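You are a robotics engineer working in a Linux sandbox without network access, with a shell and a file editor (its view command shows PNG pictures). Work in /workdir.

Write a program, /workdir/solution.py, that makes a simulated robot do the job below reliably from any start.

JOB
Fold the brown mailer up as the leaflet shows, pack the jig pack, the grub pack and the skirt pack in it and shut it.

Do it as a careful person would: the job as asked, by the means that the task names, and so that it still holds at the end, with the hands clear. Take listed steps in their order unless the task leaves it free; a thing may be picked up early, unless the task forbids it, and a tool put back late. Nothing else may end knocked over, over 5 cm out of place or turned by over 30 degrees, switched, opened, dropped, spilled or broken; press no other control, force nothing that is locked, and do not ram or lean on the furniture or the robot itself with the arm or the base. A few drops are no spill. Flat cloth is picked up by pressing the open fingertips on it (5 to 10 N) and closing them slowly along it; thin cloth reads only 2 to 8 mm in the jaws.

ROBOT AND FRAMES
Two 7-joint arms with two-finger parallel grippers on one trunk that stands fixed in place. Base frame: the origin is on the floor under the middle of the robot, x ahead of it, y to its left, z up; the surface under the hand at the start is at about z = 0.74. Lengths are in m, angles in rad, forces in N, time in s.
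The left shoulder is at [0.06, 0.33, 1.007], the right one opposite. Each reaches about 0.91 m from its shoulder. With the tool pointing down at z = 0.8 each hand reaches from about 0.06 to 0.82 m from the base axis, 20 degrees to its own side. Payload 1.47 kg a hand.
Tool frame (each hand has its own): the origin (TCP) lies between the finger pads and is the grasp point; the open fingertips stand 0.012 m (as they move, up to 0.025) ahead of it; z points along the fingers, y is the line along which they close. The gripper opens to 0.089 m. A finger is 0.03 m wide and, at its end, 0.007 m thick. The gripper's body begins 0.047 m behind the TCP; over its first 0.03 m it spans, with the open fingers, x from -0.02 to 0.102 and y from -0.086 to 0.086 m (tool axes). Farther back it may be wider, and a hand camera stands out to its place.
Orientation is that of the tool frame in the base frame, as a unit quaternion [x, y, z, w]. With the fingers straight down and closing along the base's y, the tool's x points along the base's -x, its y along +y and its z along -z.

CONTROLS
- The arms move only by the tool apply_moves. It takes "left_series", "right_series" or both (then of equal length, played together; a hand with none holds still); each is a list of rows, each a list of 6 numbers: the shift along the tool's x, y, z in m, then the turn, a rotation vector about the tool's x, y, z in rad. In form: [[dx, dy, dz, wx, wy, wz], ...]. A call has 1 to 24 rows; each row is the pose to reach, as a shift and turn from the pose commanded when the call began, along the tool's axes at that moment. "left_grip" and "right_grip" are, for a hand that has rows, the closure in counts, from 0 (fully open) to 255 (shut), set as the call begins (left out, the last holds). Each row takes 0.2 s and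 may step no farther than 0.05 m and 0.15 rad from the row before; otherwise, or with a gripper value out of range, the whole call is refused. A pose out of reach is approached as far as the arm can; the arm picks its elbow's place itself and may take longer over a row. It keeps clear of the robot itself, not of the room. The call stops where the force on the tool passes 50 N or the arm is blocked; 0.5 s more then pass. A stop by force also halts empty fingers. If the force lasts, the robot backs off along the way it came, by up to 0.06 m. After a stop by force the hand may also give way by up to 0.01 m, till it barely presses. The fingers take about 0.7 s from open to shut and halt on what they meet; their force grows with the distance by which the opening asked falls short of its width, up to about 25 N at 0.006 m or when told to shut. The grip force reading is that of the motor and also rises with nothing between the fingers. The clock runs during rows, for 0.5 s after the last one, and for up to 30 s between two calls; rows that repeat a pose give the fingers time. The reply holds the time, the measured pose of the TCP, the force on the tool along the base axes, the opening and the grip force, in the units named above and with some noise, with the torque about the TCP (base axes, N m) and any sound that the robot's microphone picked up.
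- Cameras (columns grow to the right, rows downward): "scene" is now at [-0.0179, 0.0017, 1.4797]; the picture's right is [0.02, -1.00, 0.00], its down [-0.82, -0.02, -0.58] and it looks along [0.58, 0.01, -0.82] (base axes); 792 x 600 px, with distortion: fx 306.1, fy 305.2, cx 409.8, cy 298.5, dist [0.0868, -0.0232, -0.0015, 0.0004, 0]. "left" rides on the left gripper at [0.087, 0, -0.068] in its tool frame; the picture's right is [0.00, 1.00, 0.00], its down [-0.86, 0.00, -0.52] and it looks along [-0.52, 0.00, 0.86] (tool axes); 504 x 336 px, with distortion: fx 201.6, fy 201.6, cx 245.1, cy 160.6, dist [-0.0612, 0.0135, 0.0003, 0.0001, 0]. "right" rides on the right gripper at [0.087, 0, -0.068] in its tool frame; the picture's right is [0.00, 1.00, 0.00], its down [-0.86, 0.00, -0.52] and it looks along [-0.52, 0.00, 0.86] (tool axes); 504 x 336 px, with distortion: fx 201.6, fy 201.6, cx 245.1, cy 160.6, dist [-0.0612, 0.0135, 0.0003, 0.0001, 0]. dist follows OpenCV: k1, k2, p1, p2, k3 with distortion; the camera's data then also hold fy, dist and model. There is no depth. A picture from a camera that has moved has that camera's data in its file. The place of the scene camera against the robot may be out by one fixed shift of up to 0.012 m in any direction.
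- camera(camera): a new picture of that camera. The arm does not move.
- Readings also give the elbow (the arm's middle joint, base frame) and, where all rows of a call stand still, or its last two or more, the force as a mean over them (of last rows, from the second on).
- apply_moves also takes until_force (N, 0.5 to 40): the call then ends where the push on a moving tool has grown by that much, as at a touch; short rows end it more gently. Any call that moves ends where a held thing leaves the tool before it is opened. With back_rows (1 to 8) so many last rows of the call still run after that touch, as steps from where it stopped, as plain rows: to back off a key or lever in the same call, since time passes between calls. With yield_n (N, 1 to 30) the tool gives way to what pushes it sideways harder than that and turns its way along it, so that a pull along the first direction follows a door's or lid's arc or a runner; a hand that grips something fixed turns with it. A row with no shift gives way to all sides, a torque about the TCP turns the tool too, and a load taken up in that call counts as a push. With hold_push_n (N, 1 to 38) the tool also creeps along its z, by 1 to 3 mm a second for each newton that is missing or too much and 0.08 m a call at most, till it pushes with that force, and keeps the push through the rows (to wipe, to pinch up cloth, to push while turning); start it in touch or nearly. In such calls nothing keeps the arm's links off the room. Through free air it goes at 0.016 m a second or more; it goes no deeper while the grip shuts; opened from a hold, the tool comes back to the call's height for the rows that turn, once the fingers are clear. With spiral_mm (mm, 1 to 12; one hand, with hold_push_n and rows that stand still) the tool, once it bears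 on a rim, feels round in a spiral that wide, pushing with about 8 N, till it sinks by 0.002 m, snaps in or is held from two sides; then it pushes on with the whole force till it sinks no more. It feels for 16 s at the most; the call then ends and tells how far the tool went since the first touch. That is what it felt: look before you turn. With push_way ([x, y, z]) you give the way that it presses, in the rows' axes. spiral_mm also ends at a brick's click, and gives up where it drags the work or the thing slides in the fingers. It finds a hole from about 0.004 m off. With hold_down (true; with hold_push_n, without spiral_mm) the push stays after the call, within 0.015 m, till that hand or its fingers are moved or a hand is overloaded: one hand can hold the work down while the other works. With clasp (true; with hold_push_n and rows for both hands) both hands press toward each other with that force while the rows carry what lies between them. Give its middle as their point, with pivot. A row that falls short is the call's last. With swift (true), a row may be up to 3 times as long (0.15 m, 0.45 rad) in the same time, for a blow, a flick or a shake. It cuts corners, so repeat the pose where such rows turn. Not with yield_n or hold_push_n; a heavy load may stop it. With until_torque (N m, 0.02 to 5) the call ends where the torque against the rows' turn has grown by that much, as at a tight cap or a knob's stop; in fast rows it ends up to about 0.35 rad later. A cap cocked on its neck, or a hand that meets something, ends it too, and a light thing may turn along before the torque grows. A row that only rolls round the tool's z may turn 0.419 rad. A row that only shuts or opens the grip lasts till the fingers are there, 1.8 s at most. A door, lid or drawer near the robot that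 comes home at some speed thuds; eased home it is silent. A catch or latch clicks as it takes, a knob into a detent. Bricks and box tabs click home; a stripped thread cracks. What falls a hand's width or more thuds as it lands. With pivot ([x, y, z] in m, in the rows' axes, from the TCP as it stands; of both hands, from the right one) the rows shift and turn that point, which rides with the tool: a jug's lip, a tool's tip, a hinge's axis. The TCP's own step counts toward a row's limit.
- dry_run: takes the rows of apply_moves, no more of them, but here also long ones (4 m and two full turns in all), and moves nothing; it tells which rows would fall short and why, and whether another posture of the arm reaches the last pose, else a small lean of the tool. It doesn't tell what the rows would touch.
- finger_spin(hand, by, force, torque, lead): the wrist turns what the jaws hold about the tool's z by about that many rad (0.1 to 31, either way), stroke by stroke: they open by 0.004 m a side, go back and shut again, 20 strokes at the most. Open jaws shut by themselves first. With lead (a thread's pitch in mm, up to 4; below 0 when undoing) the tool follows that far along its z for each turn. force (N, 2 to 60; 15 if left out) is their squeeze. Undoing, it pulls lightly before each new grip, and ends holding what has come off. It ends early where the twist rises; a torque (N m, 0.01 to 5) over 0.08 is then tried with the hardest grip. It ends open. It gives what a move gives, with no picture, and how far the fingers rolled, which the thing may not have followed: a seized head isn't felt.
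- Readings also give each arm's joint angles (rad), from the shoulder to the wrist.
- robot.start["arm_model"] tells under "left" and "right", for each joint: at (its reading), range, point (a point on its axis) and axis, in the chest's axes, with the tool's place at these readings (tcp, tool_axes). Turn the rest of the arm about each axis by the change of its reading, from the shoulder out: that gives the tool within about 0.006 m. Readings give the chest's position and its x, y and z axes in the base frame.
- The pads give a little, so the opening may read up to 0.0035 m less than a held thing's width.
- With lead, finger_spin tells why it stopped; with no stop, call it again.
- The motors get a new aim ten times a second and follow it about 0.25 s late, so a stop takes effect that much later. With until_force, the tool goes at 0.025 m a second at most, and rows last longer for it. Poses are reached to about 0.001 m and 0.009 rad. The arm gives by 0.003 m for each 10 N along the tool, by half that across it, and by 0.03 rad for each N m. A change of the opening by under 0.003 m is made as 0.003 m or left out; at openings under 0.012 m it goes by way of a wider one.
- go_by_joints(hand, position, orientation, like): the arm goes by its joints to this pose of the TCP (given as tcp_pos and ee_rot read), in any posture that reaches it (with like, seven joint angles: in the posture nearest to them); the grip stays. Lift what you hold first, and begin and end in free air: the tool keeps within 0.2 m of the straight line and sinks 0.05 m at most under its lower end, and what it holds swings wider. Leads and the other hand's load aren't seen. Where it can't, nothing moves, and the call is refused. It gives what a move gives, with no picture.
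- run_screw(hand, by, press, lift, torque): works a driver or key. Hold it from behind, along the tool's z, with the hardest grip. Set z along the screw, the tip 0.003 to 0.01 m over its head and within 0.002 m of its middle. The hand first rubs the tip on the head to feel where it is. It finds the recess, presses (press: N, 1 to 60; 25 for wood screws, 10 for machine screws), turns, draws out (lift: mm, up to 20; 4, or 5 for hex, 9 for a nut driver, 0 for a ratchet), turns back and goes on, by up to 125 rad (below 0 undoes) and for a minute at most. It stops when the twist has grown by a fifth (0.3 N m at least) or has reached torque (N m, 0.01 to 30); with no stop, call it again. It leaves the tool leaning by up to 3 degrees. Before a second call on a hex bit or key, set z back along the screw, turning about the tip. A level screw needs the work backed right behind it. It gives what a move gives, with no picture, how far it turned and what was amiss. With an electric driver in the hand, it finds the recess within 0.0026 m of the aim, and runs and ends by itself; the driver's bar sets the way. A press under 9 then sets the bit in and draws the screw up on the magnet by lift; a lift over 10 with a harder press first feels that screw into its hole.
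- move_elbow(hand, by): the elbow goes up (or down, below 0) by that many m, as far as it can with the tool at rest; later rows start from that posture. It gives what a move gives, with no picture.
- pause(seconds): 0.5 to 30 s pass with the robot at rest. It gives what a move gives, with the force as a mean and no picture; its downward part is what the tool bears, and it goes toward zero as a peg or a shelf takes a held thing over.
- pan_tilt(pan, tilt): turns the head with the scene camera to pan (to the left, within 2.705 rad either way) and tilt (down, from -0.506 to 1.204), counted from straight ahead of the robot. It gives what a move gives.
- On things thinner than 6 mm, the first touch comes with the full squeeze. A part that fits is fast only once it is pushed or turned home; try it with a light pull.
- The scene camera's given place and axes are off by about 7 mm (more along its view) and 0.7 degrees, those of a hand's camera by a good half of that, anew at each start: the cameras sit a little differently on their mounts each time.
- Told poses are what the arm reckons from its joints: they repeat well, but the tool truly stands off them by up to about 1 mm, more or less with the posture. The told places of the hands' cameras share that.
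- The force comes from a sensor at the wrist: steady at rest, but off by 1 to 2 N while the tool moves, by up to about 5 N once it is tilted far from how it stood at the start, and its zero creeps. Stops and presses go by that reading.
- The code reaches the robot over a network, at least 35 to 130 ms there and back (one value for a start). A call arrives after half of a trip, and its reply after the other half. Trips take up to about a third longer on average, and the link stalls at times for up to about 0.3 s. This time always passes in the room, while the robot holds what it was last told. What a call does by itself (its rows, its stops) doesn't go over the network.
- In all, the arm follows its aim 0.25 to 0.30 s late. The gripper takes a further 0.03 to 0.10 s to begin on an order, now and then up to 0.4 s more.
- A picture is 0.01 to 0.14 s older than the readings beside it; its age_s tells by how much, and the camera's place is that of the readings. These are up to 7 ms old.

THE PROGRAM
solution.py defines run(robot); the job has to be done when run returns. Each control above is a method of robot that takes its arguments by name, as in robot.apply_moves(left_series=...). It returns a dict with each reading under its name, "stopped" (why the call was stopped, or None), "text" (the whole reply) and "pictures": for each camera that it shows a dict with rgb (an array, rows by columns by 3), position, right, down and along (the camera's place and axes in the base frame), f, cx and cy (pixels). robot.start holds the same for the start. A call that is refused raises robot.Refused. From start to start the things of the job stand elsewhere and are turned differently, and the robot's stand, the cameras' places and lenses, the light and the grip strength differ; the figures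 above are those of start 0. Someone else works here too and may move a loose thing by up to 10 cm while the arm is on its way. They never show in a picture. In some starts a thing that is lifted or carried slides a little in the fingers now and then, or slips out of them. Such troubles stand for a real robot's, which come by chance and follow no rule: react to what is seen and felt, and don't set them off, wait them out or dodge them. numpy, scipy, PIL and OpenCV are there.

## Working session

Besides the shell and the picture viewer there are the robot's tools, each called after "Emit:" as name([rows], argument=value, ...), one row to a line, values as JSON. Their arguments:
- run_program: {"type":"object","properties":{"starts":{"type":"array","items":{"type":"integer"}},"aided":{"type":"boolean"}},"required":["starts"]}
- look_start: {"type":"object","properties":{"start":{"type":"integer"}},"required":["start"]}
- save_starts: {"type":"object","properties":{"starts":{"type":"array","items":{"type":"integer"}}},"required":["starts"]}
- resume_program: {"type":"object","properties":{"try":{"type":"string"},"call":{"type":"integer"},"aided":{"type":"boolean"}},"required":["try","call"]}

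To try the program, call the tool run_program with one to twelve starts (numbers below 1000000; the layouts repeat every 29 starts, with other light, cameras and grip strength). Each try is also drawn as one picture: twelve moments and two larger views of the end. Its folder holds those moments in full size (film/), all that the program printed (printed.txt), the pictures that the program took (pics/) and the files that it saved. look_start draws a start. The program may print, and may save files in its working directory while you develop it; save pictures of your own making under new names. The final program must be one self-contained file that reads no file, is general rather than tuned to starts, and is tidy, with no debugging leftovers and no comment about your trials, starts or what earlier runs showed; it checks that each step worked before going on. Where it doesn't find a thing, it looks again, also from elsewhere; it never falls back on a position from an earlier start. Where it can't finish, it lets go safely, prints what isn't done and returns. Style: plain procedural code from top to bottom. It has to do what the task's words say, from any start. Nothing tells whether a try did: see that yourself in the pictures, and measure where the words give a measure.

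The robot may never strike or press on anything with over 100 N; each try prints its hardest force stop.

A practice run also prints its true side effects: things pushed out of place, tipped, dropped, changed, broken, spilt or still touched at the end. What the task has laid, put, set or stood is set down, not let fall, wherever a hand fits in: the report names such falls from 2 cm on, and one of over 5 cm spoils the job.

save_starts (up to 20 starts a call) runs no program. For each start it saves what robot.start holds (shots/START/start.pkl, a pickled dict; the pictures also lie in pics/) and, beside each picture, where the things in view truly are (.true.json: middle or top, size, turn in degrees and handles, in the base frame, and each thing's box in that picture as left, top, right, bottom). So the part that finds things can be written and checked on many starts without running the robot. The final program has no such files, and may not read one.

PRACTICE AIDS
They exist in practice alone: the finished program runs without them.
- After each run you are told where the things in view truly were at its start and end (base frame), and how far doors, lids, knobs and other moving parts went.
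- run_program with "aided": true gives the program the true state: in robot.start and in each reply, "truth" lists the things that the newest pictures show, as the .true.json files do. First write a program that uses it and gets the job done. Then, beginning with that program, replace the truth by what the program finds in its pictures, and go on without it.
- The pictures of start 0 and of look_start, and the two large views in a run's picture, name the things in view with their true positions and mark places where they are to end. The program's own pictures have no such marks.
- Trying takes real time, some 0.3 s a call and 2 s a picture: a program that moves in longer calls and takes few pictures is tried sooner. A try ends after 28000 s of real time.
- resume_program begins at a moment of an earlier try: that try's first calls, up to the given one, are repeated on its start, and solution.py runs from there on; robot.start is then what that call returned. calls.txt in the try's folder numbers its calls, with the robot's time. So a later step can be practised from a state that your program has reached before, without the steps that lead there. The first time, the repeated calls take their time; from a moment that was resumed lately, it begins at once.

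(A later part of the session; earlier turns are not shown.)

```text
Trying again to shut the lid: the lid does not stay down
Trying again to shut the lid: the lid does not stay down
Trying again to shut the lid: the lid does not stay down

start 65: the program ran to its end; ended at 962 s after 637 calls; force stops 0; side effects: order jigs was dropped, not set down; jig pack was let fall 13 cm into its place; picture: runs/064_start65/film.png
truly, at the start (base frame, m): brown mailer middle [0.526, 0.17, 0.741], turned -90.0 degrees; jig pack middle [0.586, -0.326, 0.76], turned -15.0 degrees; brown mailer inside top [0.53, 0.17, 0.743], turned -90.0 degrees; grub pack middle [0.602, -0.248, 0.76], turned -12.0 degrees; skirt pack middle [0.619, -0.17, 0.76], turned -9.0 degrees; brown mailer front wall middle [0.423, 0.17, 0.741], turned to 0.0 degrees (shut 90.0, open 0.0); brown mailer right front ear middle [0.424, 0.035, 0.741], turned to -0.0 degrees (shut 90.0, open 0.0); brown mailer right outer wall middle [0.526, 0.025, 0.741], turned to 0.0 degrees (shut 90.0, open 0.0); brown mailer left front ear middle [0.424, 0.305, 0.741], turned to -0.0 degrees (shut 90.0, open 0.0); brown mailer right wall top middle [0.526, -0.015, 0.741], turned to 0.0 degrees (shut 90.0, open 0.0); brown mailer left outer wall middle [0.526, 0.315, 0.741], turned to 0.0 degrees (shut 90.0, open 0.0); brown mailer back wall middle [0.629, 0.17, 0.741], turned to -0.0 degrees (shut 90.0, open 0.0); brown mailer right inner wall middle [0.526, -0.054, 0.741], turned to 0.0 degrees (shut 90.0, open 0.0); brown mailer right back ear middle [0.628, 0.035, 0.741], turned to 0.0 degrees (shut 90.0, open 0.0); brown mailer left wall top middle [0.526, 0.355, 0.741], turned to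 0.0 degrees (shut 90.0, open 0.0); brown mailer left back ear middle [0.628, 0.305, 0.741], turned to 0.0 degrees (shut 90.0, open 0.0)
truly, at the end (base frame, m): brown mailer middle [0.476, 0.19, 0.741], turned -91.0 degrees; jig pack middle [0.468, 0.195, 0.751], turned 164.0 degrees; brown mailer inside top [0.48, 0.19, 0.743], turned -91.0 degrees; grub pack middle [0.602, -0.248, 0.76], turned -12.0 degrees; skirt pack middle [0.619, -0.17, 0.76], turned -9.0 degrees; brown mailer left lid wing middle [0.545, 0.314, 0.88], turned to -0.0 degrees (shut 90.0, open 0.0); brown mailer right lid wing middle [0.541, 0.065, 0.88], turned to 0.9 degrees (shut 90.0, open 0.0); brown mailer tuck flap middle [0.543, 0.189, 0.977], turned to -0.0 degrees (shut 90.0, open 0.0); brown mailer left wall top middle [0.478, 0.296, 0.815], turned to 83.7 degrees (shut 90.0, open 0.0); brown mailer lid middle [0.543, 0.189, 0.879], turned to 0.0 degrees (shut 90.0, open 0.0); brown mailer right wall top middle [0.475, 0.085, 0.815], turned to 81.2 degrees (shut 90.0, open 0.0); brown mailer left outer wall middle [0.478, 0.299, 0.778], turned to 89.7 degrees (shut 90.0, open 0.0); brown mailer left inner wall middle [0.478, 0.292, 0.779], turned to 95.7 degrees (shut 90.0, open 0.0); brown mailer right outer wall middle [0.475, 0.082, 0.778], turned to 89.7 degrees (shut 90.0, open 0.0); brown mailer right inner wall middle [0.475, 0.089, 0.78], turned to 98.2 degrees (shut 90.0, open 0.0); brown mailer back wall middle [0.543, 0.189, 0.778], turned to 89.9 degrees (shut 90.0, open 0.0)
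truly, parts that move: brown mailer front wall turns from 90 (shut) to 0 (open) degrees: 0 at the start, 0 to 143.1 on the way, 90.1 at the end; brown mailer right front ear turns from 90 (shut) to 0 (open) degrees: -0 at the start, -17.8 to 162.9 on the way, 89.6 at the end; brown mailer right outer wall turns from 90 (shut) to 0 (open) degrees: 0 at the start, -2.2 to 90.3 on the way, 89.7 at the end; brown mailer left front ear turns from 90 (shut) to 0 (open) degrees: -0 at the start, -17.8 to 162.6 on the way, 89.6 at the end; brown mailer right wall top turns from 90 (shut) to 0 (open) degrees: 0 at the start, -0.3 to 98.9 on the way, 81.2 at the end; brown mailer left outer wall turns from 90 (shut) to 0 (open) degrees: 0 at the start, 0 to 90 on the way, 89.7 at the end; brown mailer back wall turns from 90 (shut) to 0 (open) degrees: -0 at the start, -0 to 138.9 on the way, 89.9 at the end; brown mailer right inner wall turns from 90 (shut) to 0 (open) degrees: 0 at the start, -0.1 to 109.5 on the way, 98.2 at the end
Trying again to pack the jig pack: no pack is between the fingers
Trying again to pack the jig pack: the jig pack is not seen in the mailer
Trying again to pack the jig pack: the jig pack is not seen in the mailer
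Trying again to pack the jig pack: the jig pack is not seen in the mailer

start 68: the program ran to its end; ended at 1063 s after 726 calls; force stops 0; side effects: order skirts was dropped, not set down; skirt pack was let fall 11 cm into its place; picture: runs/064_start68/film.png
truly, at the start (base frame, m): brown mailer middle [0.426, 0.17, 0.741], turned -90.0 degrees; jig pack middle [0.546, -0.187, 0.76], turned 98.0 degrees; brown mailer inside top [0.43, 0.17, 0.743], turned -90.0 degrees; grub pack middle [0.467, -0.202, 0.76], turned 101.0 degrees; skirt pack middle [0.389, -0.217, 0.76], turned 104.0 degrees; order board middle [0.467, -0.202, 0.746], turned 101.0 degrees; brown mailer back wall middle [0.529, 0.17, 0.741], turned to -0.0 degrees (shut 90.0, open 0.0); brown mailer front wall middle [0.323, 0.17, 0.741], turned to 0.0 degrees (shut 90.0, open 0.0); brown mailer right outer wall middle [0.426, 0.025, 0.741], turned to 0.0 degrees (shut 90.0, open 0.0); brown mailer left outer wall middle [0.426, 0.315, 0.741], turned to 0.0 degrees (shut 90.0, open 0.0); brown mailer right back ear middle [0.528, 0.035, 0.741], turned to 0.0 degrees (shut 90.0, open 0.0); brown mailer right front ear middle [0.324, 0.035, 0.741], turned to -0.0 degrees (shut 90.0, open 0.0); brown mailer left back ear middle [0.528, 0.305, 0.741], turned to 0.0 degrees (shut 90.0, open 0.0); brown mailer right wall top middle [0.426, -0.015, 0.741], turned to 0.0 degrees (shut 90.0, open 0.0); brown mailer left front ear middle [0.324, 0.305, 0.741], turned to -0.0 degrees (shut 90.0, open 0.0); brown mailer right inner wall middle [0.426, -0.054, 0.741], turned to 0.0 degrees (shut 90.0, open 0.0)
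truly, at the end (base frame, m): brown mailer right wall top middle [0.472, 0.045, 0.815], turned to 83.8 degrees (shut 90.0, open 0.0); brown mailer left wall top middle [0.481, 0.255, 0.815], turned to 84.3 degrees (shut 90.0, open 0.0); brown mailer right lid wing middle [0.473, 0.053, 0.785], turned to 89.2 degrees (shut 90.0, open 0.0); brown mailer right outer wall middle [0.472, 0.041, 0.778], turned to 89.7 degrees (shut 90.0, open 0.0); brown mailer right inner wall middle [0.472, 0.049, 0.779], turned to 95.6 degrees (shut 90.0, open 0.0); brown mailer left lid wing middle [0.481, 0.247, 0.785], turned to 89.2 degrees (shut 90.0, open 0.0); brown mailer left outer wall middle [0.481, 0.258, 0.778], turned to 89.7 degrees (shut 90.0, open 0.0); brown mailer left inner wall middle [0.481, 0.251, 0.779], turned to 95.1 degrees (shut 90.0, open 0.0); brown mailer lid middle [0.477, 0.15, 0.813], turned to 90.7 degrees (shut 90.0, open 0.0); order board middle [0.467, -0.202, 0.746], turned 101.0 degrees; brown mailer back wall middle [0.542, 0.147, 0.778], turned to 91.0 degrees (shut 90.0, open 0.0); brown mailer front wall middle [0.41, 0.153, 0.778], turned to 89.4 degrees (shut 90.0, open 0.0); blue t-shirt middle [0.653, 0.687, 0.77], its own corners (two of the hem, then the upper outer ends) [[0.688, 0.8, 0.743], [0.596, 0.692, 0.742], [0.611, 0.679, 0.754], [0.728, 0.726, 0.741]], the middle of its top edge [0.625, 0.625, 0.745], 19% lying open
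truly, parts that move: brown mailer back wall turns from 90 (shut) to 0 (open) degrees: -0 at the start, -0 to 144.4 on the way, 91 at the end; brown mailer front wall turns from 90 (shut) to 0 (open) degrees: 0 at the start, 0 to 140.9 on the way, 89.4 at the end; brown mailer right outer wall turns from 90 (shut) to 0 (open) degrees: 0 at the start, -1.7 to 90.3 on the way, 89.7 at the end; brown mailer left outer wall turns from 90 (shut) to 0 (open) degrees: 0 at the start, 0 to 90.1 on the way, 89.7 at the end; brown mailer right back ear turns from 90 (shut) to 0 (open) degrees: 0 at the start, -18.4 to 154.9 on the way, 89.6 at the end; brown mailer right front ear turns from 90 (shut) to 0 (open) degrees: -0 at the start, -12 to 163.4 on the way, 89.6 at the end; brown mailer left back ear turns from 90 (shut) to 0 (open) degrees: 0 at the start, -18.4 to 154.4 on the way, 89.6 at the end; brown mailer right wall top turns from 90 (shut) to 0 (open) degrees: 0 at the start, -0.2 to 98.6 on the way, 83.8 at the end
Trying again to pack the jig pack: no pack is between the fingers
Trying again to pack the jig pack: the fingers did not get round the jig pack
Trying again to pack the skirt pack: no pack is between the fingers
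The mailer is folded, packed and shut.
```

```bash
cd /workdir/dev; ls; wc -l motion.py vision.py stages.py start.py; cat stages.py
```

```text
a.png
build.sh
exp.py
final.py
h.py
h_old.py
kin.py
lib0.py
m0.png
m1.png
main.py
main_plain.py
motion.py
real.py
real_old.py
sheet.py
sim.py
solution_060.py
stages.py
stages_old.py
stages_v2.py
start.py
sum.py
v059
v060
vh.py
vis.py
vision.py
  240 motion.py
  316 vision.py
  951 stages.py
   34 start.py
 1541 total
# Looking round and holding the work

DOWN = (0, 0, -1)
FRONT_HINGE = np.array([-0.0665, 0, 0.0015])
BACK_HINGE = np.array([0.0665, 0, 0.0015])
LID_HINGE = np.array([0.0665, 0, 0.074])
SLOTS = {'jig': 0.056, 'grub': -0.056, 'skirt': 0.0}  # where each pack is laid, left of the floor's middle


def lookout(s, heading=None):
    """Pose from which a hand's camera overlooks the mailer."""
    heading = heading or 73 * s
    x = np.array([cos(heading), sin(heading), 0])
    return np.array([0.48 - 0.06 * (heading > 90), 0.17 + 0.22 * s, W['table'] + 0.32]), frame(-UP - 0.2 * x, x)


def turn_wrist_over(s):
    """A wrist that is bent backward swings wide as it turns over, so that is done high up and to the side."""
    p, R = shifted(lookout(s), (0, 0.06 * s, 0.1))
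    with suppress(Setback):
        move(s, (p, turn((0, -1, 0), 45) @ R))
    swing(s, (p, R))


def stand_back():
    """Lift both hands and take them to their lookouts."""
    paths = {}
    for s in HAND:
        rise = max(0, W['table'] + 0.25 - W['aim'][s][0][2])
        paths[s] = [shifted(W['aim'][s], rise * UP), lookout(s)]
    try:
        move_both(paths, widths={s: 0.088 for s in HAND if s == 1 or not W['carrying']})
    except Setback:
        if any(measured(s)[0][2] < W['table'] + 0.24 for s in HAND):
            raise
    for s in HAND:
        if W['reply'][HAND[s] + '_joint angles'][5] < 0:
            turn_wrist_over(s)
        swing(s, lookout(s))


def back_off():
    """Loosen the fingers, unless they carry a pack, and draw each low hand back along them."""
    for s in HAND:
        p, R = measured(s)
        if p[2] < W['table'] + 0.28:
            loosen = 0.0015 < opening(s) < 0.05 and not (s == -1 and W['carrying'])
            with suppress(Setback):
                move(s, (p, R), rest=2, width=opening(s) + 0.015 if loosen else None)
                W['aim'][s] = measured(s)
                shift(s, -0.07 * R[:, 2], step=0.02)


def inspect(doubtful=None):
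    """Stand back and measure the mailer, from other lookouts if need be."""
    stand_back()
    try:
        look(doubtful)
    except Setback:
        for s in HAND:
            swing(s, lookout(s, 135))
        look({name: angle for name, angle in W['folds'].items() if name not in W['fixed']} | (doubtful or {}))
        stand_back()


def survey():
    """Find the flat blank and the table's edge, and gauge the cameras' mounts on the blank."""
    for heading in (135, 110, 150):
        for s in HAND:
            swing(s, lookout(s, heading))
        views = snapshots(('left', 'right'))
        for s in HAND:
            swing(s, lookout(s))
        views += snapshots()
        W['mounts'] = {name: np.zeros(6) for name in W['mounts']}
        W['box'], _, miss = fit(views, search_blank(views), {}, {}, tuple(W['mounts']), (14, 12, 8, 5, 3, 3, 3))
        W['edge'] = table_edge([view for view in views if view['name'] != 'scene'])
        seen()
        agreed = all(well_seen([view], W['box'], {}, fit([view], W['box'], {}, {}, (), (3,))[2]) for view in views)
        if W['edge'] and agreed and np.median(np.abs(miss)) < 0.5:
            return
    raise Setback('the blank or the edge of the table was not found')


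def bear_down(hands, push, zero):
    """Lower these hands until each presses on the table with this force."""
    for _ in range(24):
        missing = {s: push * UP - (force(s) - zero[s]) for s in hands}
        note('hold', *[force(s) - zero[s] for s in hands])
        if all(m[2] < 0.2 * push for m in missing.values()):
            return
        paths = {}
        for s, m in missing.items():
            inward = unit(np.array([0.06, 0.33 * s, 0]) - W['aim'][s][0] * [1, 1, 0])
            ahead = m[2] * (0.0002 * inward - 0.00065 * UP) - 0.0003 * m * [1, 1, 0]
            paths[s] = [shifted(W['aim'][s], ahead * min(1, 0.007 / np.linalg.norm(ahead)))]
        move_both(paths, step=0.004, rest=2)
    raise Setback('the mailer could not be pressed down')


def touching(s, u, v, z, x):
    """Pose in which the shut fingers just touch the flat card."""
    pose = at(s, (u, v, 0.003), z, x)
    return shifted(pose, UP * (0.015 * abs(pose[1][2, 0]) + 0.006 * abs(pose[1][2, 1])))


def press_on(poses, push, height=0.16):
    """Set shut fingers down at their poses and press with this force; returns the force readings in free air."""
    move_both({s: [shifted(p, height * UP)] for s, p in poses.items()}, widths={s: 0 for s in poses})
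    check_unmoved()
    move_both({s: [shifted(p, 0.03 * UP), shifted(p, 0.004 * UP)] for s, p in poses.items()}, rest=2)
    zero = {s: force(s) for s in poses}
    move_both({s: [p, shifted(p, -0.0004 * push * UP)] for s, p in poses.items()}, step=0.003, rest=2)
    bear_down(poses, push, zero)
    return zero


def hold(s, u, v, z, x, push=14.0):
    W['held'] = touching(s, u, v, z, x)
    press_on({s: W['held']}, push)


def let_go(s, rise=0.16):
    pose = W['held']
    move(s, pose, shifted(pose, 0.004 * UP), step=0.01)
    move(s, shifted(pose, rise * UP))


# Folding the tray

def from_shoulder(s, p):
    return np.hypot(p[0] - 0.06, p[1] - 0.33 * s)


def leading(s, goal):
    """1 if this side of the blank has to go toward the front to reach the goal, else -1."""
    start = W['box']
    before, ahead = spot(s, (0, 0.175, 0)), way(s, (1, 0, 0))
    W['box'] = goal
    travel = (spot(s, (0, 0.175, 0)) - before) @ (ahead + way(s, (1, 0, 0)))
    W['box'] = start
    return 1 if travel < 0 else -1


def slide_to(goal):
    """Push the flat blank with a fingertip in a corner between side flap and ear on either side."""
    def fingertip(s, clear=0.0):
        p = np.array([ends[s] * (0.068 + clear), 0.177 + clear, 0])
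        tilt = np.interp(from_shoulder(s, spot(s, p)), [0.2, 0.32, 0.6, 0.74], [-20, 0, 0, 26])
        pose = at(s, p, (sin(tilt), 0, -cos(tilt)), (1, 0, 0), corner=-0.015 * ends[s])
        return shifted(pose, UP * 0.03 * max(0, -ends[s] * sin(tilt)))

    start = W['box'].copy()
    ends = {s: leading(s, goal) for s in HAND}
    press_on({s: fingertip(s, 0.009) for s in ends}, 1.5, 0.1)
    sink = {s: (measured(s)[0] - fingertip(s, 0.009)[0] + 0.0008) * UP for s in ends}
    note('touch', sink)
    move_both({s: [shifted(fingertip(s, 0.009), sink[s])] for s in ends})
    paths = {s: [] for s in ends}
    for k in np.linspace(0, 1, 9):
        W['box'] = start + k * (goal - start)
        for s in ends:
            paths[s].append(shifted(fingertip(s), sink[s]))
    move_both(paths, step=0.012, rest=2)
    note('slid', force(1), force(-1), ends)
    move_both({s: [shifted(fingertip(s, 0.004), 0.004 * UP), shifted(fingertip(s, 0.004), 0.14 * UP)] for s in ends})


def bring_to_edge():
    """Slide the blank till its front wall overhangs the table's edge, where a finger gets under it."""
    goal = np.array([W['edge'] + np.interp(W['edge'], [0.25, 0.39], [0.109, 0.101]), 0.19, 0])
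    for _ in range(6):
        if np.all(np.abs(W['box'] - goal) < [0.006, 0.02, 4]):
            return
        direct = all(leading(s, goal) == 1 for s in HAND)
        slide_to(goal if direct else goal + (0.06, 0, 0))
        inspect()
    raise Setback('the blank could not be slid to the table edge')


def overbend(s, push, hinge, zero, corner=0.015, goal=145):
    """Push a wall well past upright and keep it there, so that it springs back to about upright."""
    extra = 0.0
    for _ in range(6):
        p = tip_in_box(s, corner=corner)
        angle = np.degrees(np.arctan2(p[2] - 0.0033, (p[0] - hinge) * np.sign(hinge)))
        felt = np.linalg.norm(force(s) - zero)
        note('overbend', round(angle, 1), force(s) - zero)
        if angle > goal - 2 or felt > 12:
            break
        extra += min(0.005, 0.0012 * (goal - angle))
        move(s, shifted(push(138), -extra * UP), step=0.003, rest=2)
    wait(4)
    note('held')


def front_wall(s=-1):
    """Lift the overhanging front wall and bend it over while the other hand holds the floor down."""
    def push(a, r=0.060):
        lean = np.interp(a, [45, 90, 135], [np.interp(W['box'][0], [0.355, 0.4], [26, 38]), 25, 3])
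        radial, out = np.array([-cos(a), 0, sin(a)]), np.array([-sin(a), 0, -cos(a)])
        back = np.array([-sin(lean), 0, cos(lean)])
        p = 0.0735 * radial - np.interp(a, [0, 25], [0.024, 0.0735 - r]) * back if a < 90 - lean else r * radial
        return at(s, FRONT_HINGE + p + 0.0015 * out + (0, 0.07, 0), -back + (0, -0.12, 0), (1, 0, 0), corner=0.015)

    bring_to_edge()
    hold(-s, 0.016, 0.0, (0, -0.5, -0.87), (1, 0, 0), 15)
    before = at(s, (-0.149, 0.07, -0.02), (0.1, -0.12, -1), (1, 0, 0), corner=0.015)
    move(s, shifted(before, 0.15 * UP), width=0)
    move(s, before, shifted(push(0), way(s, (-0.003, 0, -0.003))), step=0.03, rest=2)
    zero = force(s)
    move(s, shifted(push(12), way(s, (-0.001, 0, 0))), push(25), step=0.008, rest=2)
    note('front 25', force(s) - zero)
    move(s, *[push(a) for a in range(34, 139, 8)], rest=2)
    overbend(s, push, -0.0665, zero)
    move(s, *[push(a) for a in range(138, 70, -16)], shifted(push(70), 0.1 * UP))
    note('front wall')
    let_go(-s)


def tipped(s, pose, point, axis, angle):
    """A pose turned about a line that is given in the mailer's frame."""
    about, step = spot(s, np.array(point)), turn(way(s, axis), angle)
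    return about + step @ (pose[0] - about), step @ pose[1]


def grip_front(s):
    """Pinch the front wall, stand it upright and press the floor down with it."""
    upright = at(s, (-0.0665, 0.04, 0.044), (0, -sin(38), -cos(38)), (0, -1, 0))
    pose = tipped(s, upright, FRONT_HINGE, (0, -s, 0), np.clip(94 - W['folds']['front'], 0, 12))
    pose = tipped(s, pose, BACK_HINGE, (0, s, 0), W['folds']['floor'])
    move(s, shifted(pose, 0.14 * UP), width=0.05)
    check_unmoved()
    move(s, shifted(pose, 0.05 * UP), pose, rest=2)
    zero = force(s)
    move(s, pose, width=0, rest=3)
    note('gripped', force(s) - zero, opening(s))
    check_grip(s)
    move(s, upright, rest=2)
    bear_down([s], 3.0, {s: zero})
    W['folds'].update(floor=0, front=90, back=W['folds']['back'] + W['folds']['floor'])


def check_grip(s):
    if not 0.0013 < opening(s) < 0.008:
        raise Setback('the card is not between the fingers')


def release_front(s):
    shift(s, 0.0015 * UP)
    shift(s, 0, width=0.05, rest=2)
    shift(s, 0.14 * UP)


def work_place(y, yaw=0):
    return np.array([np.clip(0.46, W['edge'] + 0.104, W['edge'] + 0.184), y, yaw])


def carry_to(s, goal):
    """Take the mailer by its front wall, draw it to the goal and keep hold of it there."""
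    grip_front(s)
    p, R = W['aim'][s]
    start, centre, path = W['box'], spot(s, np.zeros(3)), []
    for k in np.linspace(0, 1, 7):
        W['box'], step = start + k * (goal - start), turn(UP, k * (goal[2] - start[2]))
        path.append((spot(s, 0.004 * UP) + step @ (p - centre), step @ R))
    move(s, *path, shifted(path[-1], -0.004 * UP), step=0.02)
    note('carried', force(s), opening(s))
    check_grip(s)
    look()
    if np.any(np.abs(W['box'] - goal) > (0.012, 0.02, 4)):
        raise Setback('the mailer has slipped in the fingers')


def rolled(s, angle, foot):
    """Pose in which the hand on the front wall tips the mailer onto its own side, about a line foot from the middle."""
    return tipped(s, W['aim'][s], (0, foot, 0), (-s, 0, 0), angle)


def behind(a, r, v, gap):
    return BACK_HINGE + turn((0, -1, 0), a) @ (r, v, -gap)


def hook(s, a, out=0.0):
    """Shut fingers under the side edge of the tuck flap, with the back wall raised by a."""
    z = unit((np.interp(a, [15, 60, 105], [-0.05, 0.05, -0.1]), -0.82, -0.57))
    p = behind(a, 0.236, out + np.interp(a, [20, 95], [0.0925, 0.1025]), np.interp(a, [20, 70], [0.0, 0.007])) + 0.025 * z
    p[2] = max(p[2], 0.028)
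    return at(s, p, z, (0, -1, 0), corner=np.interp(a, [20, 80], [0.015, 0.0]))


def raise_back(s=1):
    """Tip the blank, get a finger under the tuck flap and lift the back wall for the first time."""
    carry_to(-s, work_place(0.17, 20))
    level, start = W['aim'][-s], max(11, W['folds']['back'] + 5)
    move(s, shifted(hook(s, 5, 0.04), 0.14 * UP), width=0)
    move(s, hook(s, 5, 0.04))
    move(-s, rolled(-s, 12, 0.26), step=0.012, rest=2)
    note('tilted', force(-s))
    move(s, hook(s, 5), hook(s, start), rest=2)
    move(-s, level, step=0.008, rest=2)
    note('level', force(s), force(-s))
    release_front(-s)
    hold(-s, 0.0, 0.05, (0.15, -0.5, -0.85), (0, 1, 0), 15)
    note('holding', force(s))
    move(s, *[hook(s, a) for a in np.linspace(start + 9, 95, 11)], step=0.025, rest=4)
    note('back up', force(s), force(-s))
    move(s, *[hook(s, a) for a in range(87, 20, -9)], hook(s, 24, 0.06))
    note('back released')
    let_go(-s)


def crease_back(s=1):
    """Raise the back wall further, then bend it over while the other hand holds a side flap down."""
    def press(a, r=0.06):
        z = (np.interp(a, [105, 135], [-0.5, -0.05]), np.interp(a, [110, 130], [-0.6, -0.2]), -1)
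        return at(s, behind(a, r, 0.065, 0.007), z, (0, -1, 0))

    if np.any(np.abs(W['box'] - work_place(0.17, 18)) > (0.025, 0.03, 8)):
        carry_to(-s, work_place(0.17, 20))
        release_front(-s)
        inspect()
    start = W['folds']['back'] - 9
    hold(-s, 0.0, 0.235, (0, -0.4, -0.92), (0, 1, 0))
    move(s, shifted(hook(s, start, 0.1), 0.06 * UP), width=0)
    move(s, hook(s, start, 0.06), hook(s, start), rest=2)
    zero = force(s)
    move(s, *[hook(s, a) for a in np.linspace(start, 105, 9)])
    note('back 105', force(s) - zero)
    move(s, press(110, 0.23), press(112, 0.15), press(117, 0.12), press(123, 0.09), *map(press, (129, 135, 138)), step=0.02, rest=2)
    overbend(s, press, 0.0665, zero, 0.0)
    away = [shifted(press(105), way(s, by)) for by in ((0.06, 0.02, 0), (0.08, 0.16, 0.05))]
    move(s, press(135), press(120), press(105), *away, step=0.02)
    note('back wall')
    let_go(-s)


def ears(s, peak=162):
    """Sweep the two corner ears of one side inward with a fingertip."""
    z, x = (0, -0.8, -0.6), (1, 0, 0)

    def finger(end, a, clear=0.0):
        """Fingertip against the outside of the ear at this end, when that is folded in by a."""
        along, normal = np.array([-end * sin(a), cos(a), 0]), np.array([end * cos(a), sin(a), 0])
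        corner = (0.069 * end, 0.105, 0.024) + 0.046 * along + (0.0015 + 0.005 * sin(a) + clear) * normal
        return at(s, corner + (0.015 * end * np.clip(cos(a) * 3, -1, 1), 0, 0), z, x)

    carry_to(-s, work_place(0.22 - 0.03 * s))
    out = way(s, (0, 0.06, 0.02))
    move(s, shifted(finger(1, 0, 0.02), out + way(s, (0, 0.03, 0.1))), width=0)
< truncated lines 385-620 >
... 0), width, (-1, 0, 0))

    move(s, shifted(front(50, 0.06), 0.06 * UP), width=0.06)
    check_unmoved()
    move(s, *[front(a, 0.06) for a in range(50, 131, 10)], step=0.01, rest=2)
    note('flap down', force(s))
    for a in (145, 160, 172):
        width = 0.045 * sin(a) + 0.004
        move(s, front(a, width), width=width, step=0.005, rest=2)
        note('flap squeezed', a, force(s), opening(s))
    move(s, front(180, 0.003, 0.04), width=0.003, rest=12)
    note('flap flat', force(s), opening(s))
    move(s, front(140, 0.04, 0.04), width=0.04, step=0.01, rest=2)
    move(s, front(110, 0.06), front(90, 0.06), shifted(front(90, 0.06), 0.05 * UP), width=0.06, step=0.015)
    note('flap free')


def wings_in(goal=58):
    """Clasp the lid by its wings and lower it till they are between the side walls."""
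    def finger(s, lid, gap=0.0, sink=0.0):
        out, side, along = on_lid(lid).T
        z = -cos(25) * side - sin(25) * along
        return at(s, LID_HINGE + (0.092 - sink) * along + 0.007 * out + (0.1015 + gap) * side, z, -out)

    move_both(both(lambda s: [shifted(finger(s, 0, 0.09), 0.05 * UP), finger(s, 0, 0.05)]), widths={1: 0, -1: 0}, rest=2)
    check_unmoved()
    zero = both(force)
    gap = -0.003
    move_both(both(lambda s: [finger(s, 0, gap)]), step=0.008, rest=2)
    for _ in range(5):
        push = np.mean([(force(s) - zero[s]) @ way(s, (0, 1, 0)) for s in zero])
        note('clasp', gap, force(1) - zero[1], force(-1) - zero[-1])
        if push > 10:
            break
        gap -= 0.00025 * (13 - push)
        move_both(both(lambda s: [finger(s, 0, gap)]), rest=2)
    for lids in ((0, 5, 10, 15, 20), (26, 32, 38), np.linspace(44, goal, 4)):
        move_both(both(lambda s: [finger(s, lid, gap, 0.003) for lid in lids]), step=0.008, rest=2)
        note('lid', lids[-1], force(1) - zero[1], force(-1) - zero[-1])
    move_both(both(lambda s: [finger(s, goal - 8, gap)] + [finger(s, goal - 16, apart) for apart in (gap, 0.01, 0.06)]), step=0.01)
    note('wings inside')


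def tuck_in(s=1):
    """One hand presses the lid down by its ridge while the other steers the flap inside the front wall."""
    def guide(lid, flap, clear=0.0):
        inward, side, along = on_lid(lid + flap).T
        ridge = LID_HINGE + 0.13 * on_lid(lid)[:, 2]
        p = ridge + np.interp(lid, [55, 72], [0.044, 0.022]) * along - (0.0015 + clear) * inward + 0.04 * side
        return at(s, p, (np.interp(lid + flap, [130, 175], [0.1, 0.35]), -0.5, -0.87), (1, 0, 0), corner=0.015)

    def presser(lid, clear=0.0):
        p = LID_HINGE + 0.13 * on_lid(lid)[:, 2] + (0.005, 0.04, 0.003 + clear)
        return at(-s, p, (0, -0.5, -0.87), (1, 0, 0))

    start = min(W['folds']['lid'], 52)
    move_both({s: [shifted(guide(start, 90, 0.03), way(s, (0, 0.08, 0.05))), guide(start, 90, 0.02)],
               -s: [shifted(presser(start, 0.08), way(-s, (0, 0.08, 0))), presser(start, 0.04)]}, widths={1: 0, -1: 0})
    check_unmoved()
    move_both({s: [guide(start, 94)], -s: [presser(start)]}, step=0.012)
    for part in (((max(start, 46), 104), (53, 118)), ((58, 120), (62, 118)), ((66, 113), (72, 107))):
        move_both({s: [guide(lid, flap) for lid, flap in part], -s: [presser(lid) for lid, flap in part]}, step=0.006, rest=2)
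        note('tuck', part[-1], force(s), force(-s))
    move(s, shifted(guide(72, 107), way(s, (-0.02, 0.01, 0.008))), shifted(guide(72, 107), way(s, (-0.02, 0.1, 0.08))))
    note('guide away')
    move(-s, *[presser(lid) for lid in (78, 84, 88)], step=0.005, rest=2)
    note('tucked', force(-s))
    move(-s, presser(80), presser(80, 0.12), step=0.02)
    note('tucked')


def press_lid(s=1):
    """Press the lid home, then feel whether it stays down."""
    def finger(h):
        return at(s, (-0.035, 0, h), (0, -0.2, -1), (0, -1, 0))

    move(s, finger(0.2), width=0)
    check_unmoved()
    move(s, finger(0.15), rest=2)
    zero = force(s)
    move(s, finger(0.11), step=0.02)
    for h in (0.084, 0.079, 0.076, 0.074, 0.072, 0.07):
        move(s, finger(h), step=0.005, rest=2)
        nn(s, 'press lid', h)
        if (force(s) - zero)[2] > 10:
            break
    move(s, finger(0.09), finger(0.12), finger(0.1), step=0.008, rest=5)
    zero = force(s)
    move(s, finger(0.08), step=0.005, rest=5)
    push = (force(s) - zero)[2]
    note('lid felt', push)
    move(s, finger(0.2))
    if push > 1.3:
        raise Setback('the lid does not stay down')


# Packing

def gripping(R, middle):
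    """Tool pose for a pack with this middle and these axes (x along it, z down)."""
    tool = frame(R @ (-0.12, 0, 1), R[:, 0])
    return middle + R @ (0.008, 0, 0.001) - tip_length(0.046) * tool[:, 2], tool


def over_slot(v):
    """Poses on the way to a place on the mailer's floor, v left of its middle: before, above and at it."""
    lean = 16 * np.sign(v)
    R = frame(way(1, (0, sin(lean), -cos(lean))), way(1, (-1, 0, 0)))
    down = gripping(R, spot(1, (0.008, v, 0.012 + 0.023 * abs(sin(lean)))))
    above = shifted(down, -0.11 * R[:, 2])
    return shifted(above, way(1, (-0.03, 0, 0.03))), above, down


def beside():
    """Pose in which the right hand waits beside the mailer."""
    return gripping(frame(DOWN, way(1, (-1, 1, 0))), spot(1, (0, -0.28, 0.16)))


def look_inside(name):
    """Bring the right hand's camera over the floor of the mailer and note where the packs lie."""
    views = []
    for angle in (0, 17, -17):
        move(-1, tipped(1, at(1, (-0.04, -0.055, 0.19), (0, 0.27, -1), (0, 1, 0)), (0, 0, 0), (1, 0, 0), angle))
        views += snapshots(('right',))
        W['packs'] = {other: find_pack(views, other) for other in SLOTS}
        note('packs', {k: v and (in_box(v[0]).round(3).tolist(), round(v[1])) for k, v in W['packs'].items()})
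        if stowed(name):
            break
    move(-1, beside())


def seek_pack(name):
    """Look for a pack from several places over the table."""
    for x, y in ((0.42, -0.2), (0.55, -0.2), (0.42, 0.0)):
        swing(-1, (np.array([x, y, W['table'] + 0.32]), frame(DOWN, (-1, 1, 0))))
        found = find_pack(snapshots(('scene', 'right')), name)
        if found:
            return found


def within_reach(pose):
    """A pose of the right hand, leaned outward about its fingertips as far as the arm's length calls for."""
    tip = pose[0] + 0.023 * pose[1][:, 2]
    out = tip - W['chest'] - W['arms']['right']['point'][0]
    for lean in range(45):
        R = turn(np.cross(out, UP), lean) @ pose[1]
        if np.linalg.norm(out - 0.27 * R[:, 2]) < 0.7:
            break
    return tip - 0.023 * R[:, 2], R


def grasp(middle, yaw, height=0.0):
    """Tool pose for a pack that lies level, at a height above it."""
    bearing = np.degrees(np.arctan2(middle[1] + 0.33, middle[0] - 0.06))
    heading = bearing - 20 + (yaw - bearing + 20) % 180
    return within_reach(gripping(frame(DOWN, (cos(heading), sin(heading), 0)), middle + height * UP))


def look_closely(name, found):
    """Find the pack again from just above it or, if a lamp glares on it there, from either side."""
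    hover = grasp(*found, 0.14)
    if np.linalg.norm(in_box(found[0])) < 0.3:
        swing(-1, shifted(hover, 0.14 * UP))
    for side in (0, 1, -1):
        swing(-1, within_reach(shifted(hover, 0.09 * side * hover[1][:, 1] + 0.14 * abs(side) * UP)), 0.0 if side else 0.14)
        found = find_pack(snapshots(('right',)), name)
        if found:
            note('pack seen', found[0], round(found[1], 1))
            return found


def sink(poses, s=-1):
    """Come to the first pose and go on through the others; False as soon as the hand meets something."""
    move(s, poses[0], step=0.03, rest=2)
    zero = force(s)
    for pose in poses[1:]:
        move(s, pose, step=0.012, rest=2)
        note('sink', force(s) - zero)
        if (force(s) - zero)[2] > 6:
            return False
    return True


def drag(start, goal, s=-1):
    """Press the shut fingers on the pack below the first pose, and draw it along to the second."""
    move(s, shifted(start, -0.12 * start[1][:, 2]), width=0)
    zero = press_on({s: start}, 3.0, 0.03)
    note('drag from', force(s))
    for share in (0.2, 0.4, 0.6, 0.8, 1):
        bear_down([s], 3.0, zero)
        R = start[1] @ Rot.from_rotvec(share * rotvec(start[1].T @ goal[1])).as_matrix()
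        move(s, (W['aim'][s][0] + 0.2 * (goal[0] - start[0]), R), step=0.008, rest=2)
    note('drag to', force(s))
    shift(s, -0.02 * goal[1][:, 2], step=0.005)
    shift(s, -0.12 * goal[1][:, 2])


def draw_clear(middle, yaw, s=-1):
    """Rise from a pack that could not be gripped, and draw it away from the side where a finger has met something."""
    blocked = np.array(W['reply']['right_ft_torque'])
    move(s, W['aim'][s], width=0.066, rest=2)
    move(s, grasp(middle, yaw, 0.05), step=0.02, rest=2)
    away, across = np.cross(blocked - W['reply']['right_ft_torque'], UP), np.array([-sin(yaw), cos(yaw), 0])
    note('draw clear', away)
    drag(grasp(middle, yaw, 0.026), grasp(middle + np.copysign(0.04, across @ away) * across, yaw, 0.026))


def pick_pack(name, s=-1):
    """Pick a pack up across its width; False if it is not to be seen outside the mailer."""
    found = find_pack(W['views'], name) or seek_pack(name)
    for _ in range(4):
        if found is None or over_floor(found[0]):
            return False
        before, found = found, look_closely(name, found)
        if found and np.linalg.norm(found[0] - before[0]) < 0.02 and abs(sin(found[1] - before[1])) < 0.2:
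            break
        found = found or seek_pack(name)
    else:
        raise Setback(f'the {name} pack does not stay in one place')
    pose, hover = grasp(*found), grasp(*found, 0.14)
    if np.linalg.norm(hover[0] - W['aim'][s][0]) > 0.03:
        swing(s, hover, 0.14)
    move(s, hover, width=0.066)
    if sink([shifted(pose, height * UP) for height in (0.035, 0.02, 0.005, 0)]):
        move(s, pose, width=0.04, rest=3)
    note('pack gripped', opening(s), force(s))
    if not has_pack():
        draw_clear(*found)
        raise Setback(f'the fingers did not get round the {name} pack')
    W['carrying'] = pose
    move(s, shifted(pose, 0.04 * UP), hover, step=0.03)
    return True


def has_pack():
    return 0.043 < opening(-1) < 0.05


def check_pack():
    if not has_pack():
        W['carrying'] = None
        raise Setback('no pack is between the fingers')


def lay_pack(v, s=-1):
    """Set the pack in the hand down on the floor of the mailer."""
    before, above, down = over_slot(v)
    move(s, before, step=0.04)
    note('pack over', opening(s), force(s))
    check_pack()
    check_unmoved()
    way_down = [shifted(down, share * (above[0] - down[0])) for share in (0.35, 0.22, 0.1, 0)]
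    move(s, above)
    sink(way_down)
    note('pack down', opening(s), force(s))
    move(s, W['aim'][s], width=0.051, rest=2)
    W['carrying'] = None
    move(s, way_down[0], above, before, step=0.025)


def clear_of_walls(name):
    """Shift that a pack in the mailer needs to leave room for the flap and the wings."""
    middle, yaw = in_box(W['packs'][name][0])[:2], W['packs'][name][1] - W['box'][2]
    half = np.abs([[cos(yaw), sin(yaw)], [sin(yaw), cos(yaw)]]) @ (0.0475, 0.023)
    if middle[0] - half[0] > -0.049 and abs(middle[1]) + half[1] < 0.092:
        return None
    return np.clip((0.008, SLOTS[name]), (-0.044, -0.082) + half, (0.064, 0.082) - half) - middle


def straighten(name):
    """Draw packs that have fallen against the front or a side wall toward their places."""
    def over(u, v):
        z = (0.12, np.interp(v, [-0.08, 0.08], [-0.3, 0.3]), -1)
        return shifted(touching(1, u, v, z, (-1, 0, 0)), 0.036 * UP)

    for _ in range(3):
        astray = [other for other in filter(stowed, SLOTS) if clear_of_walls(other) is not None]
        if not astray:
            return
        start = np.clip(in_box(W['packs'][astray[0]][0])[:2], (-0.028, -0.07), (0.025, 0.07))
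        swing(-1, beside())
        drag(over(*start), over(*start + clear_of_walls(astray[0])))
        inspect()
        swing(-1, beside())
        look_inside(name)


def put_pack(name):
    in_hand = W['carrying'] or pick_pack(name)
    swing(-1, beside())
    if in_hand:
        check_pack()
        lay_pack(SLOTS[name])
    look_inside(name)
    straighten(name)
    if not stowed(name):
        raise Setback(f'the {name} pack is not seen in the mailer')


def stowed(name):
    """Whether the pack was last seen lying on the mailer's floor."""
    return W['packs'].get(name) is not None and over_floor(W['packs'][name][0])


# The job

def persist(what, step, outcome, strict=False):
    """Repeat a step until a look confirms it and, if strict, its own checks have passed too.

    The outcome gives folds as (angle expected, least angle that will do).
    """
    expected = {name: angles[0] for name, angles in outcome.items()}
    for _ in range(4):
        try:
            step()
            passed = True
        except (Setback, W['robot'].Refused) as trouble:
            print(f'Trying again to {what}: {trouble}')
            note('TROUBLE', trouble)
            passed = not strict
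            back_off()
        inspect(expected)
        if passed and all(W['folds'][name] > angles[1] for name, angles in outcome.items()):
            note('DONE', what)
            return
        note('NOT DONE', what)
    raise Setback(f'could not {what}')


def fold_ears(s):
    side = HAND[s]
    persist(f'fold the {side} ears in', lambda: ears(s), {side + ' front ear': (91, 65), side + ' back ear': (87, 65)})


def fold_side(s):
    side = HAND[s]
    rolled_in = {side + ' wall': (90, 80), side + ' top': (83, 60), side + ' inner': (97, 75)}
    persist(f'fold the {side} side wall', lambda: side_wall(s), rolled_in)
    firm = {name: angles[0] for name, angles in rolled_in.items()}
    firm |= dict.fromkeys(('front', 'back', side + ' front ear', side + ' back ear'), 90)
    W['folds'].update(firm)
    W['fixed'] += firm


def fold_up():
    persist('fold the front wall', front_wall, {'front': (85, 72)})
    persist('raise the back wall', raise_back, {'back': (36, 24), 'floor': (0, -20)})
    persist('fold the back wall', crease_back, {'back': (84, 70)})
    fold_ears(1)
    fold_ears(-1)
    fold_side(-1)
    fold_side(1)


def fill():
    for name in SLOTS:
        persist(f'pack the {name} pack', lambda: put_pack(name), {}, strict=True)


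def shut():
    persist('fold the wings of the lid', fold_wings, {'left wing': (50, 30), 'right wing': (50, 30)})
    persist('fold the tuck flap', fold_flap, {'flap': (54, 40)})
    persist('crease the tuck flap', squeeze_flap, {'flap': (100, 80)})
    persist('put the wings inside', wings_in, {'lid': (40, 28), 'left wing': (88, 72), 'right wing': (88, 72)})
    persist('tuck the flap in', tuck_in, {'lid': (76, 65), 'flap': (100, 88), 'left wing': (89, 75), 'right wing': (89, 75)})
    persist('shut the lid', press_lid, {'lid': (90, 82), 'flap': (95, 80)}, strict=True)
```

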